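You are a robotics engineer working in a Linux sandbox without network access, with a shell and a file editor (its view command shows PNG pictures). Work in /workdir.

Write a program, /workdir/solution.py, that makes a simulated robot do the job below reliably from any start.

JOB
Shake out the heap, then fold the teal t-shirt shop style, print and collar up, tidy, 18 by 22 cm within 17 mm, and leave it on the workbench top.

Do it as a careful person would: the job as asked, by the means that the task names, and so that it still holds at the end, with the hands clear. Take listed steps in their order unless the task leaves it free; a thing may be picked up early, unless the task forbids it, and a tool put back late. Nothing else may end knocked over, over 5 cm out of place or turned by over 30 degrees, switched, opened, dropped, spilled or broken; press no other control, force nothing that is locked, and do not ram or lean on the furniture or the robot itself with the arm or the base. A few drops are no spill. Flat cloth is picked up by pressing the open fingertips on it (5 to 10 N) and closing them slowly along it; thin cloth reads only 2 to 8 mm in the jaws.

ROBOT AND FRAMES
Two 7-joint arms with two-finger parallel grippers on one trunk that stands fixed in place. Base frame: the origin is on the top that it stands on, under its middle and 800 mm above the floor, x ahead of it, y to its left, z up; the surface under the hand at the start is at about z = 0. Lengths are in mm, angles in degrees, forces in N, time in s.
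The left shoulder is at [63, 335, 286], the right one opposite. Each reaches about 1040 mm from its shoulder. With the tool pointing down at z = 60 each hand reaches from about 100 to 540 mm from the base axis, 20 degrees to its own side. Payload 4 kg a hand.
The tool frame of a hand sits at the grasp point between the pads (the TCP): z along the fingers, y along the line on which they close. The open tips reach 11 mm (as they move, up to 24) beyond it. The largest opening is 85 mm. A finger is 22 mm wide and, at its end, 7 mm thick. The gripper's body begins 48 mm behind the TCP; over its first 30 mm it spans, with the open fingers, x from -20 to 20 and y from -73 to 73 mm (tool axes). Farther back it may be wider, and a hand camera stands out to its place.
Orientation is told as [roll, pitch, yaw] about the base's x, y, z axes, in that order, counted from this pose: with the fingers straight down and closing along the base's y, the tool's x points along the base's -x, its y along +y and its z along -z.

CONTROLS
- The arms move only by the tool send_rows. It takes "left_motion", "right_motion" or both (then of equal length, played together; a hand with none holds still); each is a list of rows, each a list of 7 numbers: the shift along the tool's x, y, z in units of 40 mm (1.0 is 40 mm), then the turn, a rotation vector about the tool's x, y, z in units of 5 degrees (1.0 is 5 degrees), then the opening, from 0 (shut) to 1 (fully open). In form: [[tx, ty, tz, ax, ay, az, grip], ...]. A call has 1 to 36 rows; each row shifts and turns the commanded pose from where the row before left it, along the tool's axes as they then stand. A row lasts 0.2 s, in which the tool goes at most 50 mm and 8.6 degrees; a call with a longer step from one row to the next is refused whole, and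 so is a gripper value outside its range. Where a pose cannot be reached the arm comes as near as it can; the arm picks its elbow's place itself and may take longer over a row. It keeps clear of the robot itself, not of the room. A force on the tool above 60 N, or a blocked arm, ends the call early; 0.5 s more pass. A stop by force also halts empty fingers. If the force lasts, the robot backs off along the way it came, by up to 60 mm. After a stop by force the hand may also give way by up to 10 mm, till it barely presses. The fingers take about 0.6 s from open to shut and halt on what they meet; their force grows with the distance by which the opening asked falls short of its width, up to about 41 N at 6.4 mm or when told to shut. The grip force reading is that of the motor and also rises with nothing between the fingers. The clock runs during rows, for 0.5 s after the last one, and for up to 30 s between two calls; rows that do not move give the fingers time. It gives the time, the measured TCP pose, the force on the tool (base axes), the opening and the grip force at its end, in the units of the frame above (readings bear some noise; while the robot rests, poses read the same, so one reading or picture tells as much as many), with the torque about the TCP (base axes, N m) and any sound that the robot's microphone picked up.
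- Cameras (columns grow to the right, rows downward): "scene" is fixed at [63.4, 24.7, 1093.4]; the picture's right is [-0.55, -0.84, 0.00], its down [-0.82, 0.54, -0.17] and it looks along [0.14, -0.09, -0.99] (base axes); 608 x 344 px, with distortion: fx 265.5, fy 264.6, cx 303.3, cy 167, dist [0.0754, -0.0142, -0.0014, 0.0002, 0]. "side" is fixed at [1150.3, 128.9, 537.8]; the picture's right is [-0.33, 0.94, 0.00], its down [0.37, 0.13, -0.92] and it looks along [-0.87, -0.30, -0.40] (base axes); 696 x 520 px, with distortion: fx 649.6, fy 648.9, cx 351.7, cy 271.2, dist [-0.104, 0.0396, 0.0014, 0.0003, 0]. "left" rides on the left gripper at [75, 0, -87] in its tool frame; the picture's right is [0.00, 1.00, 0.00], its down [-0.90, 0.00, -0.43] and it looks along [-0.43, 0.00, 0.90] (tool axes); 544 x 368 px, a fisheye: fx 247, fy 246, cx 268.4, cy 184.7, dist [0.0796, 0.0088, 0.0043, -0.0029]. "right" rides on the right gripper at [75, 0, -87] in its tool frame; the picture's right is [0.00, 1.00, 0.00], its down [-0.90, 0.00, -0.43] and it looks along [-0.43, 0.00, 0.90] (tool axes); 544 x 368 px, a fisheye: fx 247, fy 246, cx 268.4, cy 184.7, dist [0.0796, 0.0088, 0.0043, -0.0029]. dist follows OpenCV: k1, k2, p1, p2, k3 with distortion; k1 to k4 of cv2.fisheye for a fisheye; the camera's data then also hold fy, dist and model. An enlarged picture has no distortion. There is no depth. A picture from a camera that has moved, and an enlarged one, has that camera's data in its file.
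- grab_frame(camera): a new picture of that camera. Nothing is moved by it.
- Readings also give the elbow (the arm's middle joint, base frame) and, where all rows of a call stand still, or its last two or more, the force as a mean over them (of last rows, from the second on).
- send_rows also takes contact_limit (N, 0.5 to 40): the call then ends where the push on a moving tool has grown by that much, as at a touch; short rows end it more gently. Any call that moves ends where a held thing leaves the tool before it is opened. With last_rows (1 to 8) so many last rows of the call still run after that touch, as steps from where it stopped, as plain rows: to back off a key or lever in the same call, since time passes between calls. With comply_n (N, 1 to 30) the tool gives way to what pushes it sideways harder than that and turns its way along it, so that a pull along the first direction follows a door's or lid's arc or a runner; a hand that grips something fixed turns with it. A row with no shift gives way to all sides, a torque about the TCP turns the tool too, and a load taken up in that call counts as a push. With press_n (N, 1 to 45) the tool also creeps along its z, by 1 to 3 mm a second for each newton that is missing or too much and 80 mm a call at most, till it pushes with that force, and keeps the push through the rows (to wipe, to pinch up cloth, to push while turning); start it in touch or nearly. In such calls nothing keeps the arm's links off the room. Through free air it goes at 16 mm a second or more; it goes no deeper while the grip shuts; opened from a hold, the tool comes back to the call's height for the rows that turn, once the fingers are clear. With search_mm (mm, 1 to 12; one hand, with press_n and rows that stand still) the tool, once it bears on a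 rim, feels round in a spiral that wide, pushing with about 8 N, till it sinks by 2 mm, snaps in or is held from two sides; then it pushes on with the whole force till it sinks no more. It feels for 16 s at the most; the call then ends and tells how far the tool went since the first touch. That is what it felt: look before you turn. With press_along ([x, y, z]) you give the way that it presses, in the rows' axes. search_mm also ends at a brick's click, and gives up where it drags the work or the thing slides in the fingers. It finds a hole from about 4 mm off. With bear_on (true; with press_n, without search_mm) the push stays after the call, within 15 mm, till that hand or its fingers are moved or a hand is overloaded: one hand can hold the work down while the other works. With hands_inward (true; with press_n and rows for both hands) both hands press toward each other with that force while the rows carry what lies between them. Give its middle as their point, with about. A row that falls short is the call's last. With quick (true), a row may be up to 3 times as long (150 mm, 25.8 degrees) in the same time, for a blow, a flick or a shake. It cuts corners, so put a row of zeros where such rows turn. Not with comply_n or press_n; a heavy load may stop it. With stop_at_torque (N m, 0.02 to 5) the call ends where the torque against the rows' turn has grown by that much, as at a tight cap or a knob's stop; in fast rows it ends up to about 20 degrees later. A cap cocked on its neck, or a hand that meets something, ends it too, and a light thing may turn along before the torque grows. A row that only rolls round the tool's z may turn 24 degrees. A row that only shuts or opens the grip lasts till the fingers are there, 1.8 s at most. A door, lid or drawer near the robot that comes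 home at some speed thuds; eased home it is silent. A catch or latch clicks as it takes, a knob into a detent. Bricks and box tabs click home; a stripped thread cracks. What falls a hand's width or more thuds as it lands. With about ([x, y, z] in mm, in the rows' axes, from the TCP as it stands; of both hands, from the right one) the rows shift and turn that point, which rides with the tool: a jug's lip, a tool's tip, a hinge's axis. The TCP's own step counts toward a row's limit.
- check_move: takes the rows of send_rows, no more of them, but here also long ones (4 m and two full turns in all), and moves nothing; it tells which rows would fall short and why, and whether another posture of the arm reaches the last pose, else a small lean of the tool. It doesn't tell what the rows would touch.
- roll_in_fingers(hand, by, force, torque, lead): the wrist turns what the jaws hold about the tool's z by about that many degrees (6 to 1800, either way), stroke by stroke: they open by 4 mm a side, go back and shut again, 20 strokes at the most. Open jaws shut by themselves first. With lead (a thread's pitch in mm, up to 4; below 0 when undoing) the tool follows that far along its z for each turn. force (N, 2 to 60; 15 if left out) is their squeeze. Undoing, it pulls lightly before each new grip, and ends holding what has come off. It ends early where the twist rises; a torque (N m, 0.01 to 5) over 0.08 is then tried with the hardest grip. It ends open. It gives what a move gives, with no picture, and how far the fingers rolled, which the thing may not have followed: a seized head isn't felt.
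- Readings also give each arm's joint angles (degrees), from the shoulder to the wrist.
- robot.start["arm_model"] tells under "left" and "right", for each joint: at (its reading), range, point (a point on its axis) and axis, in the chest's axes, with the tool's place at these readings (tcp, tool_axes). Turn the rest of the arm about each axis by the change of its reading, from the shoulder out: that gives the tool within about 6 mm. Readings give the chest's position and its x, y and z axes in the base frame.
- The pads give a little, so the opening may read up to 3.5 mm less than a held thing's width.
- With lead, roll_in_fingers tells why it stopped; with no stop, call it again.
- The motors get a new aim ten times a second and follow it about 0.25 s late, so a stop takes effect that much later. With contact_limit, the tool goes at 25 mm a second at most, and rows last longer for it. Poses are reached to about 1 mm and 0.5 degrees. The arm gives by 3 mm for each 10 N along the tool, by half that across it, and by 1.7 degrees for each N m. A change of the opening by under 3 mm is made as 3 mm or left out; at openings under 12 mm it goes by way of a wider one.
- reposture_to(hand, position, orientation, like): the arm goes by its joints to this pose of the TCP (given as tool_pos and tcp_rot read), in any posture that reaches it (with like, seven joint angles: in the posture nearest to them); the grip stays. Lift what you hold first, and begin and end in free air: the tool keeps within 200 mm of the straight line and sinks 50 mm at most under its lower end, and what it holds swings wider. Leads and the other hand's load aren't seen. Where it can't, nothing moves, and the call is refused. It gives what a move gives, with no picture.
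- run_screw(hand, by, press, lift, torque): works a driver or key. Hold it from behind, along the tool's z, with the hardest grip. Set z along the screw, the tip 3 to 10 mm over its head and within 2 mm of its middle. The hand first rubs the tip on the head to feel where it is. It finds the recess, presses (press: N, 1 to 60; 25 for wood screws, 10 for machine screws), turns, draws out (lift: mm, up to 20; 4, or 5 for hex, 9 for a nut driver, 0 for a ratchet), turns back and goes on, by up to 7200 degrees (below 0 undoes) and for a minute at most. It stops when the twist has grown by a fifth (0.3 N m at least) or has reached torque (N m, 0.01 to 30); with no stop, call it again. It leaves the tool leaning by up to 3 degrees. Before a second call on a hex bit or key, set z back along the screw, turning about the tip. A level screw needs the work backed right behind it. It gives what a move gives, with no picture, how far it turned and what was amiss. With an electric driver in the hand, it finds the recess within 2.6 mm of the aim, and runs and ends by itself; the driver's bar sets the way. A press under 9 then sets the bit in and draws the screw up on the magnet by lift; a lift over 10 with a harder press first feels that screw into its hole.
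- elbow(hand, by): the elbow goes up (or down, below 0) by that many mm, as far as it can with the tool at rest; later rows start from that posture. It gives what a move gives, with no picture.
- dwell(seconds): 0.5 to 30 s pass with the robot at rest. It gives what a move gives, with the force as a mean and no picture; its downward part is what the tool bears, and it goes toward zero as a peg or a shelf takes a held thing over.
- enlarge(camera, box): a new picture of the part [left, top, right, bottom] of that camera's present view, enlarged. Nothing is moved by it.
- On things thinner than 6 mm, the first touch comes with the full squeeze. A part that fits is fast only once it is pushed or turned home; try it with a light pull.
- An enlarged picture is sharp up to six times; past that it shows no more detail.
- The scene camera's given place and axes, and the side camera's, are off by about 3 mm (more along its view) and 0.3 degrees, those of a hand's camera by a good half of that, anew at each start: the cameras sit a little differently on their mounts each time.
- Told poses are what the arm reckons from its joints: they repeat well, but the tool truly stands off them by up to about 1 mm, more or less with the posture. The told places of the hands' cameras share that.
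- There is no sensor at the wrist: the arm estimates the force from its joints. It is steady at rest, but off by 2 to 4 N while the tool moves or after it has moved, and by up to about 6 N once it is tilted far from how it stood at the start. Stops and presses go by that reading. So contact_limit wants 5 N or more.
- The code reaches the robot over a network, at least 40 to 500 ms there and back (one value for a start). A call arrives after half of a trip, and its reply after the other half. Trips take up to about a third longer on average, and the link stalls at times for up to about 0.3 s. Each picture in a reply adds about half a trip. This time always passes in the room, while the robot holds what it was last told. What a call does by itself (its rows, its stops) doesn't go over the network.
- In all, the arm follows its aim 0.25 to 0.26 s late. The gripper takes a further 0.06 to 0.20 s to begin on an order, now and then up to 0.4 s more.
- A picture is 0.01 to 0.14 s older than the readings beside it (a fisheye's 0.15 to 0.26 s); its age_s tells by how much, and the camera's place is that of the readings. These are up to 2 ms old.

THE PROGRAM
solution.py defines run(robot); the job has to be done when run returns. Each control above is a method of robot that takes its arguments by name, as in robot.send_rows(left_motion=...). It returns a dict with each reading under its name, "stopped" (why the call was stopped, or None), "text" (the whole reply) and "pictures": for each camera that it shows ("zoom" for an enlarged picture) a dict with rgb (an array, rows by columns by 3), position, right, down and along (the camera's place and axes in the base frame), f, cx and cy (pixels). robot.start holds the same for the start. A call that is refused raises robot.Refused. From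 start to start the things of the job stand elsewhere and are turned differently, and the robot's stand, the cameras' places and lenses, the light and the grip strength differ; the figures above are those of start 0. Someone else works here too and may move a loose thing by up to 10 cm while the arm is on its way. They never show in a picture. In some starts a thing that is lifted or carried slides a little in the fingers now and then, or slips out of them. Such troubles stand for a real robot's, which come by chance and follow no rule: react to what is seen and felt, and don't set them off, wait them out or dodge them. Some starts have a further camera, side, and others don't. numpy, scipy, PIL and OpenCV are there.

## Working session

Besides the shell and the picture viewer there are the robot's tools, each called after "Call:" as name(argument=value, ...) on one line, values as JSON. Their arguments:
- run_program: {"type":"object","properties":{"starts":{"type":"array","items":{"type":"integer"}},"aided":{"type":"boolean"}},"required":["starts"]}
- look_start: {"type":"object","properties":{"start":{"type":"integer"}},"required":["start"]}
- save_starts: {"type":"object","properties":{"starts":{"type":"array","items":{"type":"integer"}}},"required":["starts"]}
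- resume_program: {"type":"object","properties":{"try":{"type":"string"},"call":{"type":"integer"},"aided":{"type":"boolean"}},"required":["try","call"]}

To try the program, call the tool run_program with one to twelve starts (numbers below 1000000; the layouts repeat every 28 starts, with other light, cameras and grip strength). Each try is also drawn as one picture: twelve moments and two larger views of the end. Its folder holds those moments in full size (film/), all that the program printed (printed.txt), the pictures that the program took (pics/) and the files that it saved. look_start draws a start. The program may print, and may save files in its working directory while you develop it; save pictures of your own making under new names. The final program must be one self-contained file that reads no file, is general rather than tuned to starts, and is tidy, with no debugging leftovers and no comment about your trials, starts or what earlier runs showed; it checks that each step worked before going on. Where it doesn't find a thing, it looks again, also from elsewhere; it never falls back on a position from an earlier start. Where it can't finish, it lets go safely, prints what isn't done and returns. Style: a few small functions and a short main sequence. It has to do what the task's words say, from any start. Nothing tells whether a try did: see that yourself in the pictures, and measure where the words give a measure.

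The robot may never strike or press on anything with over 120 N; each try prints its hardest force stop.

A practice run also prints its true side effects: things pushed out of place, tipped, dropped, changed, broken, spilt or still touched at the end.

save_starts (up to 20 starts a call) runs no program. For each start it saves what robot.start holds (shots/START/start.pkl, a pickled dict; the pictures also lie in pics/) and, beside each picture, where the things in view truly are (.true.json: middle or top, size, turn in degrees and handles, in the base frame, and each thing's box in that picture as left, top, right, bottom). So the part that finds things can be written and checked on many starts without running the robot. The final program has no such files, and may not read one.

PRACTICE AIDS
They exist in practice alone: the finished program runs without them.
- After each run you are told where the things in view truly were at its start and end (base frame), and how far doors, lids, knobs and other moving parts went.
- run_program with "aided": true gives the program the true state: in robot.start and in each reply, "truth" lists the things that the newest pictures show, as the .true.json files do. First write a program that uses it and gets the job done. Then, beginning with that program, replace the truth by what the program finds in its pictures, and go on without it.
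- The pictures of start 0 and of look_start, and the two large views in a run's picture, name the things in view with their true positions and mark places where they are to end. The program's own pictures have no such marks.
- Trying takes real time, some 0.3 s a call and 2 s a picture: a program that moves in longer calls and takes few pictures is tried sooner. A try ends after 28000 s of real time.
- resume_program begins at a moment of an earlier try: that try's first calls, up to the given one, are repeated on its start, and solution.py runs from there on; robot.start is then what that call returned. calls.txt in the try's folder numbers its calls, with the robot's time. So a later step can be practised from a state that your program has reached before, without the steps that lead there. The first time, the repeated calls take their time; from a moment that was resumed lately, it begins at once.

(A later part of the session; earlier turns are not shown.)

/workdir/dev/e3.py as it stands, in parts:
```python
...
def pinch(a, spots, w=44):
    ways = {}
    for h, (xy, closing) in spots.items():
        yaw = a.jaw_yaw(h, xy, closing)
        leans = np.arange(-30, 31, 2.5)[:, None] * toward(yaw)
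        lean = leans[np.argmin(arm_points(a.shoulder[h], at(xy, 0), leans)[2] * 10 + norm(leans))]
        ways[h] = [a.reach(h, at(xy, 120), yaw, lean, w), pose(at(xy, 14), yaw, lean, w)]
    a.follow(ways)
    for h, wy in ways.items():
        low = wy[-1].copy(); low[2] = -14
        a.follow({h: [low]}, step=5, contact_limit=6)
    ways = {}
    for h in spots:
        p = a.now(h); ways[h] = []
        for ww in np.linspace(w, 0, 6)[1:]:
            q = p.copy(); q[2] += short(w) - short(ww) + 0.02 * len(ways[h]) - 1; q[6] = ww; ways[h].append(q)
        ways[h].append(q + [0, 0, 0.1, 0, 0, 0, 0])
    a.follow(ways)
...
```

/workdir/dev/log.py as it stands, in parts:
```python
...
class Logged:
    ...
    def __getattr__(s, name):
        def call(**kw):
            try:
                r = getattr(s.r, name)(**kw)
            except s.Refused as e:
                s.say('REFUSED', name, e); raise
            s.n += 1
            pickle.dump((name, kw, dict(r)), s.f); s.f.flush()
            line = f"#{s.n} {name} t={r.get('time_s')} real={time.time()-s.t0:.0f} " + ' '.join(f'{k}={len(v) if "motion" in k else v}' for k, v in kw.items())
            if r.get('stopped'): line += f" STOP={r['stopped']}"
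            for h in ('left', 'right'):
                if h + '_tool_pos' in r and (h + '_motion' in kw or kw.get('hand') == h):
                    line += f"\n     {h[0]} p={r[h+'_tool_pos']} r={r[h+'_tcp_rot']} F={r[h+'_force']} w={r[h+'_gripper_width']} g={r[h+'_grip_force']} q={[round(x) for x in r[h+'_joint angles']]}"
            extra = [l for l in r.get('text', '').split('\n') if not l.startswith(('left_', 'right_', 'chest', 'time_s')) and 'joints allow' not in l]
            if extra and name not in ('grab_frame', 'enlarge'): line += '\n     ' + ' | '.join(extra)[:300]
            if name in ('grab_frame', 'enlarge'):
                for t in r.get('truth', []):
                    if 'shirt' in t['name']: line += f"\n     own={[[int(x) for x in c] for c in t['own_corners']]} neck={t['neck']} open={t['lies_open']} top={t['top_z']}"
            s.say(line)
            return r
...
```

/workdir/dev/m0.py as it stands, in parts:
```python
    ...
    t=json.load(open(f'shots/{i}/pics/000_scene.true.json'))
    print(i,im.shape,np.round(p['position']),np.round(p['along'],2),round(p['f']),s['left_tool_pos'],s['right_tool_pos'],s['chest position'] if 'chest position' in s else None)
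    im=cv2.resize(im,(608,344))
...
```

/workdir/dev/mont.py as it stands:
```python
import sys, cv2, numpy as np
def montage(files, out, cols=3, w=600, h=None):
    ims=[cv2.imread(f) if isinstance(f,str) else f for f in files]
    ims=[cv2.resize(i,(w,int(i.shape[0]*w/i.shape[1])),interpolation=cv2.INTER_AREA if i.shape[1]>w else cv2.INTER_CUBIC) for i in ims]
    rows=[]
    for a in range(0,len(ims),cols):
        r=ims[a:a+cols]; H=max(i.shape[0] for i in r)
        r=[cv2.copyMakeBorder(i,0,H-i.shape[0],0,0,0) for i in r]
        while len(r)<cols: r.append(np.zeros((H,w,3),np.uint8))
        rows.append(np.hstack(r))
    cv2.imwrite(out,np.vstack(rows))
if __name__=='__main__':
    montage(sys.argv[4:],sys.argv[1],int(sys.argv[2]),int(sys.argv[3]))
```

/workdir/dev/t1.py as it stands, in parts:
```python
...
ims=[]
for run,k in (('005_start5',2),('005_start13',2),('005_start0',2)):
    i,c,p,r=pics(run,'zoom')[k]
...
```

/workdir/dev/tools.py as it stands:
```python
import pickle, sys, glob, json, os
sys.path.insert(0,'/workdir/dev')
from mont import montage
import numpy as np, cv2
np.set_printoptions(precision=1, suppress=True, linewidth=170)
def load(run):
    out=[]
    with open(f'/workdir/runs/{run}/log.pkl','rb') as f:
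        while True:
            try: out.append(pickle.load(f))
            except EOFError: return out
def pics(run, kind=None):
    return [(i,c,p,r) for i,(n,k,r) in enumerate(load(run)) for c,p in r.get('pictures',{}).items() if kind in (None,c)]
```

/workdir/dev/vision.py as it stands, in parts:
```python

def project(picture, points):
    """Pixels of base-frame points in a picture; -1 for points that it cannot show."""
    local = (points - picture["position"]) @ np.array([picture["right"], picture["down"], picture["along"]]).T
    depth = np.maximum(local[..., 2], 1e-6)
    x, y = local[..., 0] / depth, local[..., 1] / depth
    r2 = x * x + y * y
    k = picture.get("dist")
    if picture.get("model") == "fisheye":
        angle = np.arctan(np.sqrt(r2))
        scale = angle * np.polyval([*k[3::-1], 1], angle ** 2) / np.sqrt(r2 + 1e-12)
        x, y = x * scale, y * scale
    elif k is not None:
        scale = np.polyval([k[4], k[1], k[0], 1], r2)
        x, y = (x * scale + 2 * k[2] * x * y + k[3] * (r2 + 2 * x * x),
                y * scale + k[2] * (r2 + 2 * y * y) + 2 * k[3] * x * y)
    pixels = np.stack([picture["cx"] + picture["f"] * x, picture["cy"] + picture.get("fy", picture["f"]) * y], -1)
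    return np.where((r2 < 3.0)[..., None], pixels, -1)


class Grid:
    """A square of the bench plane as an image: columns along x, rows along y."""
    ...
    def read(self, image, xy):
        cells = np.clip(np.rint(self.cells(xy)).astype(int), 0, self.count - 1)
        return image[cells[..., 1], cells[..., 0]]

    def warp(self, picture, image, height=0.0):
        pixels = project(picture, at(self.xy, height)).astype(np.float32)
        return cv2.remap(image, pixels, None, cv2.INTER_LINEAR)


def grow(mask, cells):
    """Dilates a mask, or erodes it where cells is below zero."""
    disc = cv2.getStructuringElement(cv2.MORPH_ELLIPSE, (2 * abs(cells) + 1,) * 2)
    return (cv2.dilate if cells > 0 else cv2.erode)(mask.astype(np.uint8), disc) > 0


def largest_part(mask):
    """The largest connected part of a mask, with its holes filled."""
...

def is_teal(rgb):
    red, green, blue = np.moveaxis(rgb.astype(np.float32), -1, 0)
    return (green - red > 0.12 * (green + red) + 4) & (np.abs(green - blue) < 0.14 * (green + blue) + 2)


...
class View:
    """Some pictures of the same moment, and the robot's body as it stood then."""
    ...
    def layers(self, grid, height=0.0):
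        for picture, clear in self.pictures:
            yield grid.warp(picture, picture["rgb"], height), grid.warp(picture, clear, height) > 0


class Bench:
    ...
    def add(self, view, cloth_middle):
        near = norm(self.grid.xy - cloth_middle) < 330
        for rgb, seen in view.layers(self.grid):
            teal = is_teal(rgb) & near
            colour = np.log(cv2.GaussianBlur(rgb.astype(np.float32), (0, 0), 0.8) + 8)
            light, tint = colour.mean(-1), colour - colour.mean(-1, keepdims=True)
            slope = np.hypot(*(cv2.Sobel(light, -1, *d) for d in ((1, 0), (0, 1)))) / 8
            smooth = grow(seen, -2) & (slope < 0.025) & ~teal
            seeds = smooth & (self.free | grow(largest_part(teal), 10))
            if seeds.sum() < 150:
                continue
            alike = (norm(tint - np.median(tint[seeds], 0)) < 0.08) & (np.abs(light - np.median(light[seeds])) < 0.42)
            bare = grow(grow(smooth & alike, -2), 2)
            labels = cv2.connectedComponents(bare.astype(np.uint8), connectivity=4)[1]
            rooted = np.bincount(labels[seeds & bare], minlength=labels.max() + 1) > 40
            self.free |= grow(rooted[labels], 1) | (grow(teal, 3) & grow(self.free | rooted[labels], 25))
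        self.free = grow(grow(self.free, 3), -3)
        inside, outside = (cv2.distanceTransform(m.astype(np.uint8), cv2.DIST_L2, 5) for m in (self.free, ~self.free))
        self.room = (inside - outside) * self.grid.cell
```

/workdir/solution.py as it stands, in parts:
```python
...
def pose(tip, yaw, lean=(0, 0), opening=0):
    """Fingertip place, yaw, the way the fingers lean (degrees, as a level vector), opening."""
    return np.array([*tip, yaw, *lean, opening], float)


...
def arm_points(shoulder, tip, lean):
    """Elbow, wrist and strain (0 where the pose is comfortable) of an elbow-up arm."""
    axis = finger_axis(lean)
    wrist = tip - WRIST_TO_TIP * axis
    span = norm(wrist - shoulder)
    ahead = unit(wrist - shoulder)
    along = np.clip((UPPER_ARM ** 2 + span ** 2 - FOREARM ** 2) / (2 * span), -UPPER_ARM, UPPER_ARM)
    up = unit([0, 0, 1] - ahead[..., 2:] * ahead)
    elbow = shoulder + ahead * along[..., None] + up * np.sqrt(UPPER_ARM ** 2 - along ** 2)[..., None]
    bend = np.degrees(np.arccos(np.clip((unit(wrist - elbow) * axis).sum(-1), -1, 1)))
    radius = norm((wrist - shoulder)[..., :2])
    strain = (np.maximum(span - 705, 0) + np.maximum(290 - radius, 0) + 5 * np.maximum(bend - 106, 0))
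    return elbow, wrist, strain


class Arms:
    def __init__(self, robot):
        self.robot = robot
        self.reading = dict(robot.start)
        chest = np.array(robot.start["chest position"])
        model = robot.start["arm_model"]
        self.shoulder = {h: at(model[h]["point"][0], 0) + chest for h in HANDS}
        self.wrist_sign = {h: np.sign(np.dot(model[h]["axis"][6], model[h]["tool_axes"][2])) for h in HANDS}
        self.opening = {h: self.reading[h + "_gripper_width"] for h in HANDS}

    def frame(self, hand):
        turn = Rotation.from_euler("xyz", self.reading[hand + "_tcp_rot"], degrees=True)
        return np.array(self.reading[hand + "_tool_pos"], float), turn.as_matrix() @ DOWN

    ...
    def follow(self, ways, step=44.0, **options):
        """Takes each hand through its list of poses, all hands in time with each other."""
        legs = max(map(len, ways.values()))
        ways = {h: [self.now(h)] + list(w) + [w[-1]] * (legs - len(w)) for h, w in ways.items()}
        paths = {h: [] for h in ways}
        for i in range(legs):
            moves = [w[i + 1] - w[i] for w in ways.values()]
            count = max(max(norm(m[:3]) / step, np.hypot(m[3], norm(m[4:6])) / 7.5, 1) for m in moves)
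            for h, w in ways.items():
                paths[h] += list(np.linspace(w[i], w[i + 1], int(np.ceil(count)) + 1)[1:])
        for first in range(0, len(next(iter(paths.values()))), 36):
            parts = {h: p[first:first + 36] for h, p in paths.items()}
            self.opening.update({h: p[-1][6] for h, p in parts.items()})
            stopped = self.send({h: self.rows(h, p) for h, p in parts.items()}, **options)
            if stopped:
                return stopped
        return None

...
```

```bash
cd /workdir && cp dev/motion.py dev/motion_old.py && cat > dev/motion.py <<'E'
"""Shakes out a t-shirt, lays it flat on its print, and folds it shop style.

Lengths are in mm and angles in degrees, in the robot's base frame. A "frame" (x, y, angle)
places the shirt's own coordinates on the bench: origin at the back of the neck, y toward the collar.
"""
import cv2
import numpy as np
from scipy.optimize import least_squares
from scipy.spatial.transform import Rotation

HANDS = ("left", "right")
UPPER_ARM, FOREARM, WRIST_TO_TIP = 421.0, 314.0, 333.5
TIP = 24.0                # shut fingertips beyond the TCP
OPEN = 85.0
DOWN = np.diag([-1.0, 1.0, -1.0])
UP = np.array([0.0, 0.0, 1.0])


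class Trouble(Exception):
    """A step did not work; the shirt is put down and looked at again."""


# ---------------------------------------------------------------- geometry

def norm(v):
    return np.linalg.norm(v, axis=-1)


def unit(v):
    return np.asarray(v, float) / np.maximum(norm(v), 1e-9)[..., None]


def heading(v):
    return np.degrees(np.arctan2(v[..., 1], v[..., 0]))


def toward(angle):
    return np.stack([np.cos(np.radians(angle)), np.sin(np.radians(angle))], -1)


def across(v):
    return np.stack([-v[..., 1], v[..., 0]], -1)


def between(a, b):
    return np.degrees(np.arccos(np.clip((unit(a) * unit(b)).sum(-1), -1, 1)))


def wrap(angle, period=360):
    return (angle + period / 2) % period - period / 2


def over(value):
    return np.maximum(value, 0)


def at(xy, z):
    xy = np.asarray(xy, float)[..., :2]
    return np.concatenate([xy, np.broadcast_to(z, xy.shape[:-1])[..., None]], -1)


def gap(point, a, b):
    """Distance, seen from above, of a point from the stretch between a and b."""
    way, offset = b[..., :2] - a[..., :2], point[..., :2] - a[..., :2]
    share = np.clip((offset * way).sum(-1) / ((way * way).sum(-1) + 1e-9), 0, 1)
    return norm(offset - share[..., None] * way)


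def place(frame, points):
    """Points given in a frame (or in many frames), in the base frame; a height is kept."""
    points = np.asarray(points, float)
    x_axis = toward(frame[..., None, 2])
    xy = frame[..., None, :2] + points[:, :1] * x_axis + points[:, 1:2] * across(x_axis)
    return at(xy, points[:, 2]) if points.shape[1] == 3 else xy


def along(polygon, spacing):
    """Evenly spaced points on a closed polygon."""
    return np.vstack([np.linspace(a, b, int(np.ceil(norm(b - a) / spacing)), endpoint=False)
                      for a, b in zip(polygon, np.roll(polygon, -1, 0))])


# ---------------------------------------------------------------- arms

def pose(tip, yaw, lean=(0, 0), opening=0):
    """Fingertip place, yaw, the way the fingers lean (degrees, as a level vector), opening."""
    return np.array([*tip, yaw, *lean, opening], float)


def axes_of(p):
    lean = Rotation.from_rotvec([p[5], -p[4], 0], degrees=True)
    return (lean * Rotation.from_euler("z", p[3], degrees=True)).as_matrix() @ DOWN


def finger_axis(lean):
    angle = np.radians(norm(lean))
    return at(unit(lean) * np.sin(angle)[..., None], -np.cos(angle))


def arm_points(shoulder, tip, lean):
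    """Elbow, wrist and strain (0 where the pose is comfortable) of an elbow-up arm."""
    axis = finger_axis(lean)
    wrist = tip - WRIST_TO_TIP * axis
    span, ahead = norm(wrist - shoulder), unit(wrist - shoulder)
    forward = np.clip((UPPER_ARM ** 2 + span ** 2 - FOREARM ** 2) / (2 * span), -UPPER_ARM, UPPER_ARM)
    upward = np.sqrt(UPPER_ARM ** 2 - forward ** 2)
    elbow = shoulder + ahead * forward[..., None] + unit(UP - ahead[..., 2:] * ahead) * upward[..., None]
    outward = unit((tip - shoulder)[..., :2])
    elbow_out, wrist_out = (((joint - shoulder)[..., :2] * outward).sum(-1) for joint in (elbow, wrist))
    strain = (over(span - 712) + over(275 - span) + over(200 - wrist_out) + over(35 - elbow_out)
              + 5 * over(between(wrist - elbow, axis) - 109))
    return elbow, wrist, strain


class Arms:
    def __init__(self, robot):
        self.robot = robot
        self.reading = dict(robot.start)
        model = robot.start["arm_model"]
        self.shoulder = {h: at(model[h]["point"][0], 0) + robot.start["chest position"] for h in HANDS}
        self.base_sign = {h: np.sign(model[h]["axis"][0][2]) for h in HANDS}
        self.wrist_sign = {h: np.sign(np.dot(model[h]["axis"][6], model[h]["tool_axes"][2])) for h in HANDS}
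        self.opening = {h: min(self.width(h), OPEN) for h in HANDS}

    def width(self, hand):
        return self.reading[hand + "_gripper_width"]

    def tool(self, hand):
        turn = Rotation.from_euler("xyz", self.reading[hand + "_tcp_rot"], degrees=True)
        return np.array(self.reading[hand + "_tool_pos"], float), turn.as_matrix() @ DOWN

    def wrist(self, hand):
        tcp, axes = self.tool(hand)
        return tcp - (WRIST_TO_TIP - TIP) * axes[:, 2]

    def bearing(self, hand, xy):
        return heading(np.asarray(xy)[..., :2] - self.shoulder[hand][:2])

    def now(self, hand):
        tcp, axes = self.tool(hand)
        lean = unit(axes[:2, 2]) * between(axes[:, 2], -UP)
        upright = Rotation.from_rotvec([-lean[1], lean[0], 0], degrees=True).as_matrix() @ axes
        by_joint = self.bearing(hand, tcp) + 180 - self.wrist_sign[hand] * self.reading[hand + "_joint angles"][6]
        yaw = by_joint + wrap(heading(-upright[:, 0]) - by_joint)
        return pose(tcp + TIP * axes[:, 2], yaw, lean, self.opening[hand])

    def bodies(self):
        """The robot and its mast as spheres (x, y, z, radius)."""
        links = [((0, 0, 0), (0, 0, 90), 60), ((0, 0, 90), (0, 0, 1000), 32)]
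        for hand in HANDS:
            shoulder, elbow, wrist = self.shoulder[hand], self.reading[hand + "_elbow"], self.wrist(hand)
            links += [(at(shoulder, 0), shoulder, 56), (shoulder, elbow, 66), (elbow, wrist, 66),
                      (wrist, self.tool(hand)[0], 72)]
        return np.array([[*p, radius] for a, b, radius in links for p in np.linspace(a, b, 24)])

    def reach(self, hand, tip, yaw=None, lean=(0, 0), opening=None):
        """The pose at a tip, leaning as near to the wish as the arm's reach allows."""
        tip, extra = np.asarray(tip, float), np.arange(-45, 71, 2.5)
        leans = np.asarray(lean) + extra[:, None] * toward(self.bearing(hand, tip))
        cost = 10 * arm_points(self.shoulder[hand], tip, leans)[2] + np.abs(extra)
        cost += 100 * over(norm(leans) - 38 - tip[2] / 4)
        return pose(tip, self.now(hand)[3] if yaw is None else yaw, leans[np.argmin(cost)],
                    self.opening[hand] if opening is None else opening)

    def send(self, rows, **options):
        self.reading.update(self.robot.send_rows(**{h + "_motion": r for h, r in rows.items()}, **options))
        return self.reading["stopped"]

    def rows(self, hand, poses):
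        tcp, axes = self.tool(hand)
        rows = []
        for p in poses:
            new_axes = axes_of(p)
            new_tcp = p[:3] - TIP * new_axes[:, 2]
            turn = Rotation.from_matrix(axes.T @ new_axes).as_rotvec(degrees=True)
            rows.append([*(axes.T @ (new_tcp - tcp) / 40), *(turn / 5), p[6] / OPEN])
            tcp, axes = new_tcp, new_axes
        return np.array(rows).tolist()

    def follow(self, ways, step=44.0, **options):
        """Takes each hand through its list of poses, all hands in time with each other."""
        ways = {h: np.array([self.now(h), *way]) for h, way in ways.items()}
        legs = np.diff(list(ways.values()), axis=1)
        counts = np.maximum(norm(legs[..., :3]) / step, norm(legs[..., 3:6]) / 7).max(0).astype(int) + 1
        paths = {h: np.vstack([np.linspace(way[i], way[i + 1], count + 1)[1:] for i, count in enumerate(counts)])
                 for h, way in ways.items()}
        for first in range(0, counts.sum(), 36):
            parts = {h: path[first:first + 36] for h, path in paths.items()}
            self.opening.update({h: part[-1][6] for h, part in parts.items()})
            stopped = self.send({h: self.rows(h, part) for h, part in parts.items()}, **options)
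            if stopped and "contact_limit" in options:
                return True
            if stopped or any(norm(self.now(h)[:3] - part[-1][:3]) > 30 for h, part in parts.items()):
                raise Trouble(stopped or "a hand fell short of its aim")
        return False

    def raise_elbows(self):
        for hand in HANDS:
            sideways = across(toward(self.bearing(hand, self.wrist(hand))))
            if abs((self.reading[hand + "_elbow"] - self.shoulder[hand])[:2] @ sideways) > 90:
                self.reading.update(self.robot.elbow(hand=hand, by=200))

    def swing(self, hand, p):
        """Takes an empty hand to a pose by its joints, elbow up. Tells whether it got there."""
        shoulder, axes = self.shoulder[hand], axes_of(p)
        elbow, wrist, _ = arm_points(shoulder, p[:3], p[4:6])
        bearing = self.bearing(hand, wrist)
        like = [self.base_sign[hand] * bearing, between(elbow - shoulder, UP), 0,
                between(elbow - shoulder, wrist - elbow), 0, between(wrist - elbow, axes[:, 2]),
                self.wrist_sign[hand] * wrap(bearing + 180 - p[3])]
        try:
            self.reading.update(self.robot.reposture_to(
                hand=hand, position=(p[:3] - TIP * axes[:, 2]).tolist(), like=np.array(like).tolist(),
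                orientation=Rotation.from_matrix(axes @ DOWN).as_euler("xyz", degrees=True).tolist()))
        except self.robot.Refused:
            return False
        return norm(self.now(hand)[:3] - p[:3]) < 30

    def travel(self, goals):
        """Takes empty hands to their goals; a hand that finds its way barred goes last."""
        late = [h for h, p in goals.items() if not self.swing(h, p)]
        late = [h for h in late if len(goals) == 1 or not self.swing(h, goals[h])]
        if late:
            self.follow({h: [goals[h]] for h in late})
            self.raise_elbows()
E
python3 - <<'E'
import re
s=open('/workdir/dev/vision.py').read()
s=s.replace('''

def project(''','''

# ---------------------------------------------------------------- pictures

def project(''',1)
s=s.replace('''def is_teal(rgb):''','''def depth_in(mask):
    """Distance in cells from a mask's edge: above zero inside it, below zero outside."""
    inside, outside = (cv2.distanceTransform(m.astype(np.uint8), cv2.DIST_L2, 5) for m in (mask, ~mask))
    return np.where(mask, inside - 0.5, 0.5 - outside)


def is_teal(rgb):''')
s=s.replace('''        inside, outside = (cv2.distanceTransform(m.astype(np.uint8), cv2.DIST_L2, 5) for m in (self.free, ~self.free))
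        self.room = (inside - outside) * self.grid.cell
''','''        self.room = depth_in(self.free) * self.grid.cell

    def room_at(self, xy):
        return self.grid.read(self.room, xy)
''')
open('/workdir/dev/vision.py','w').write(s)
E
cat > dev/shirt.py <<'E'


# ---------------------------------------------------------------- the shirt

def both_sides(half):
    half = np.array(half, float)
    return np.vstack([half, half[::-1] * [-1, 1]])


COLLAR, HEM, SIDE = 13.0, -412.0, 155.0
OUTLINE = both_sides([(10, -3), (30, 0), (52, COLLAR), (62, 4), (143, -34), (200, -72), (249, -115),
                      (189, -187), (SIDE, -170), (SIDE, HEM)])


class Sight:
    """The shirt's silhouette on the bench. The scene camera counts only where no hand's camera sees."""

    def __init__(self, view, middle):
        self.grid = Grid(middle, 1020, 2)
        teal, seen, light = np.zeros((3, self.grid.count, self.grid.count), np.float32)
        for (rgb, clear), (picture, _) in zip(view.layers(self.grid, 4), view.pictures):
            weight = clear * (1.0 if picture.get("model") == "fisheye" else 0.01)
            teal, seen, light = teal + weight * is_teal(rgb), seen + weight, light + weight * rgb[..., 0]
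        self.take(largest_part(grow(grow(teal > 0.6 * seen, 2), -2)))
        self.whole = self.area > 12000 and (seen[grow(self.mask, 4) & ~self.mask] == 0).mean() < 0.03
        if self.area:
            light /= seen + 1e-6
            self.printed = grow(self.mask, -2) & (teal < 0.4 * seen) & (light > 2 * np.median(light[self.mask]))

    def take(self, mask):
        self.mask, self.area = mask, mask.sum() * self.grid.cell ** 2
        self.depth = cv2.GaussianBlur(depth_in(mask), (0, 0), 1) * self.grid.cell
        self.rim = self.grid.xy[mask & ~grow(mask, -1)]
        self.middle = self.grid.xy[mask].mean(0) if self.area else None

    def depth_at(self, xy):
        cells = self.grid.cells(xy).astype(np.float32).reshape(1, -1, 2)
        return cv2.remap(self.depth, cells, None, cv2.INTER_LINEAR, borderMode=cv2.BORDER_REPLICATE)[0]

    def print_area(self):
        return self.printed.sum() * self.grid.cell ** 2

    def fit(self, outline, guess=None):
        """The frame in which most of an outline lies on the silhouette's edge."""
        points = along(outline, 6)
        guesses = self.guesses(outline) if guess is None else [guess]
        fits = [least_squares(lambda f: self.depth_at(place(f, points)), frame, loss="arctan", f_scale=7,
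                              jac=lambda f: self.slopes(f, points), max_nfev=25) for frame in guesses]
        return min(fits, key=lambda fit: fit.cost).x

    def slopes(self, frame, points):
        steps = np.diag([1, 1, 0.3])
        return np.stack([(self.depth_at(place(frame + d, points)) - self.depth_at(place(frame - d, points)))
                         / (2 * d.sum()) for d in steps], -1)

    def guesses(self, outline):
        coarse = cv2.GaussianBlur(self.mask.astype(np.float32), (0, 0), 4)[::3, ::3]
        edges = 0.004 * coarse - cv2.Laplacian(coarse, -1)
        centre, found = np.array([0, HEM / 2]), []
        for angle in range(0, 360, 4):
            turned = place(np.array([0.0, 0.0, angle]), np.vstack([outline, (0, 0)]) - centre)
            stencil = np.zeros((101, 101), np.float32)
            cv2.fillPoly(stencil, [np.rint(turned[:-1] / (3 * self.grid.cell) + 50).astype(np.int32)], 1)
            _, score, _, cell = cv2.minMaxLoc(cv2.filter2D(edges, -1, stencil, borderType=cv2.BORDER_CONSTANT))
            found.append((score, *(self.grid.place(3 * np.array(cell)) + turned[-1]), angle))
        return np.array(sorted(found, reverse=True))[:8, 1:]

    def matches(self, frame, points, within=7):
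        """Which of some outline points lie on the silhouette's edge."""
        return np.abs(self.depth_at(place(frame, points))) < within

    def tip(self, point):
        """A place to pinch the tip of cloth at a point of the rim, and the way that the tip points."""
        near = self.grid.xy[self.mask & (norm(self.grid.xy - point) < 45)]
        outward = unit(point - near.mean(0))
        return point - 15 * outward, outward

    def tips(self):
        """Corners of the silhouette, each with how blunt it is."""
        cover = cv2.GaussianBlur(self.mask.astype(np.float32), (0, 0), 20 / self.grid.cell)
        blunt, rim, found = self.grid.read(cover, self.rim), self.rim, []
        while len(rim) and len(found) < 6:
            best = np.argmin(blunt)
            found.append((rim[best], blunt[best]))
            far = norm(rim - rim[best]) > 55
            blunt, rim = blunt[far], rim[far]
        return found

    def ends(self):
        """The two points of the silhouette that lie farthest apart."""
        hull = cv2.convexHull(self.rim.astype(np.float32))[:, 0]
        distance = norm(hull[:, None] - hull)
        return hull[list(np.unravel_index(np.argmax(distance), distance.shape))].astype(float)
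E
cat > dev/t4.py <<'E'
from tools import *
import time
exec(''.join(open(f'dev/{n}.py').read() for n in ('motion','vision','shirt')))
ims=[]
for run in ['005_start0','005_start3','005_start5','005_start13','005_start12','005_start19','004_start0','004_start3','004_start5','004_start12']:
    for i,c,p,r in pics(run,'zoom'):
        T=[t for t in r.get('truth',[]) if 'shirt' in t['name']]
        if not T: continue
        T=T[0]
        t0=time.time(); s=Sight(View([p],np.zeros((0,4))),np.array(T['centre'][:2]))
        if not s.area: continue
        t1=time.time(); f=s.fit(OUTLINE); t2=time.time()
        im=s.grid.warp(p,p['rgb'],4)[...,::-1].copy(); pts=along(OUTLINE,6); m=s.matches(f,pts)
        for q,k in zip(s.grid.cells(place(f,pts)),m): cv2.circle(im,tuple(q.astype(int)),1,(0,255,0) if k else (0,0,255),-1)
        for q,b in s.tips(): cv2.putText(im,'%d'%(100*b),tuple(s.grid.cells(q).astype(int)),0,0.5,(255,0,255),2)
        im=im[70:440,70:440].copy(); cv2.putText(im,f'{m.mean():.2f} p{s.print_area()} n{norm(f[:2]-T["neck"][:2]):.0f}',(5,20),0,0.6,(0,255,255),2); ims.append(im)
print(t1-t0,t2-t1,len(ims))
montage(ims[:24],'v/a.png',6,270)
E
rm -f v/a.png; python3 dev/t4.py
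```

```text
Traceback (most recent call last):
  File "/workdir/dev/t4.py", line 6, in <module>
    for i,c,p,r in pics(run,'zoom'):
                   ~~~~^^^^^^^^^^^^
  File "/workdir/dev/tools.py", line 13, in pics
    return [(i,c,p,r) for i,(n,k,r) in enumerate(load(run)) for c,p in r.get('pictures',{}).items() if kind in (None,c)]
                                                 ~~~~^^^^^
  File "/workdir/dev/tools.py", line 8, in load
    with open(f'/workdir/runs/{run}/log.pkl','rb') as f:
         ~~~~^^^^^^^^^^^^^^^^^^^^^^^^^^^^^^^^^^^^^
FileNotFoundError: [Errno 2] No such file or directory: '/workdir/runs/004_start0/log.pkl'
```

View /workdir/v/a.png

```text
The path /workdir/v/a.png does not exist. Please provide a valid path.
```

```bash
cd /workdir && sed -i "s/,'004_start0','004_start3','004_start5','004_start12'//" dev/t4.py && python3 dev/t4.py
```

```text
0.1109931468963623 0.529909610748291 18
```

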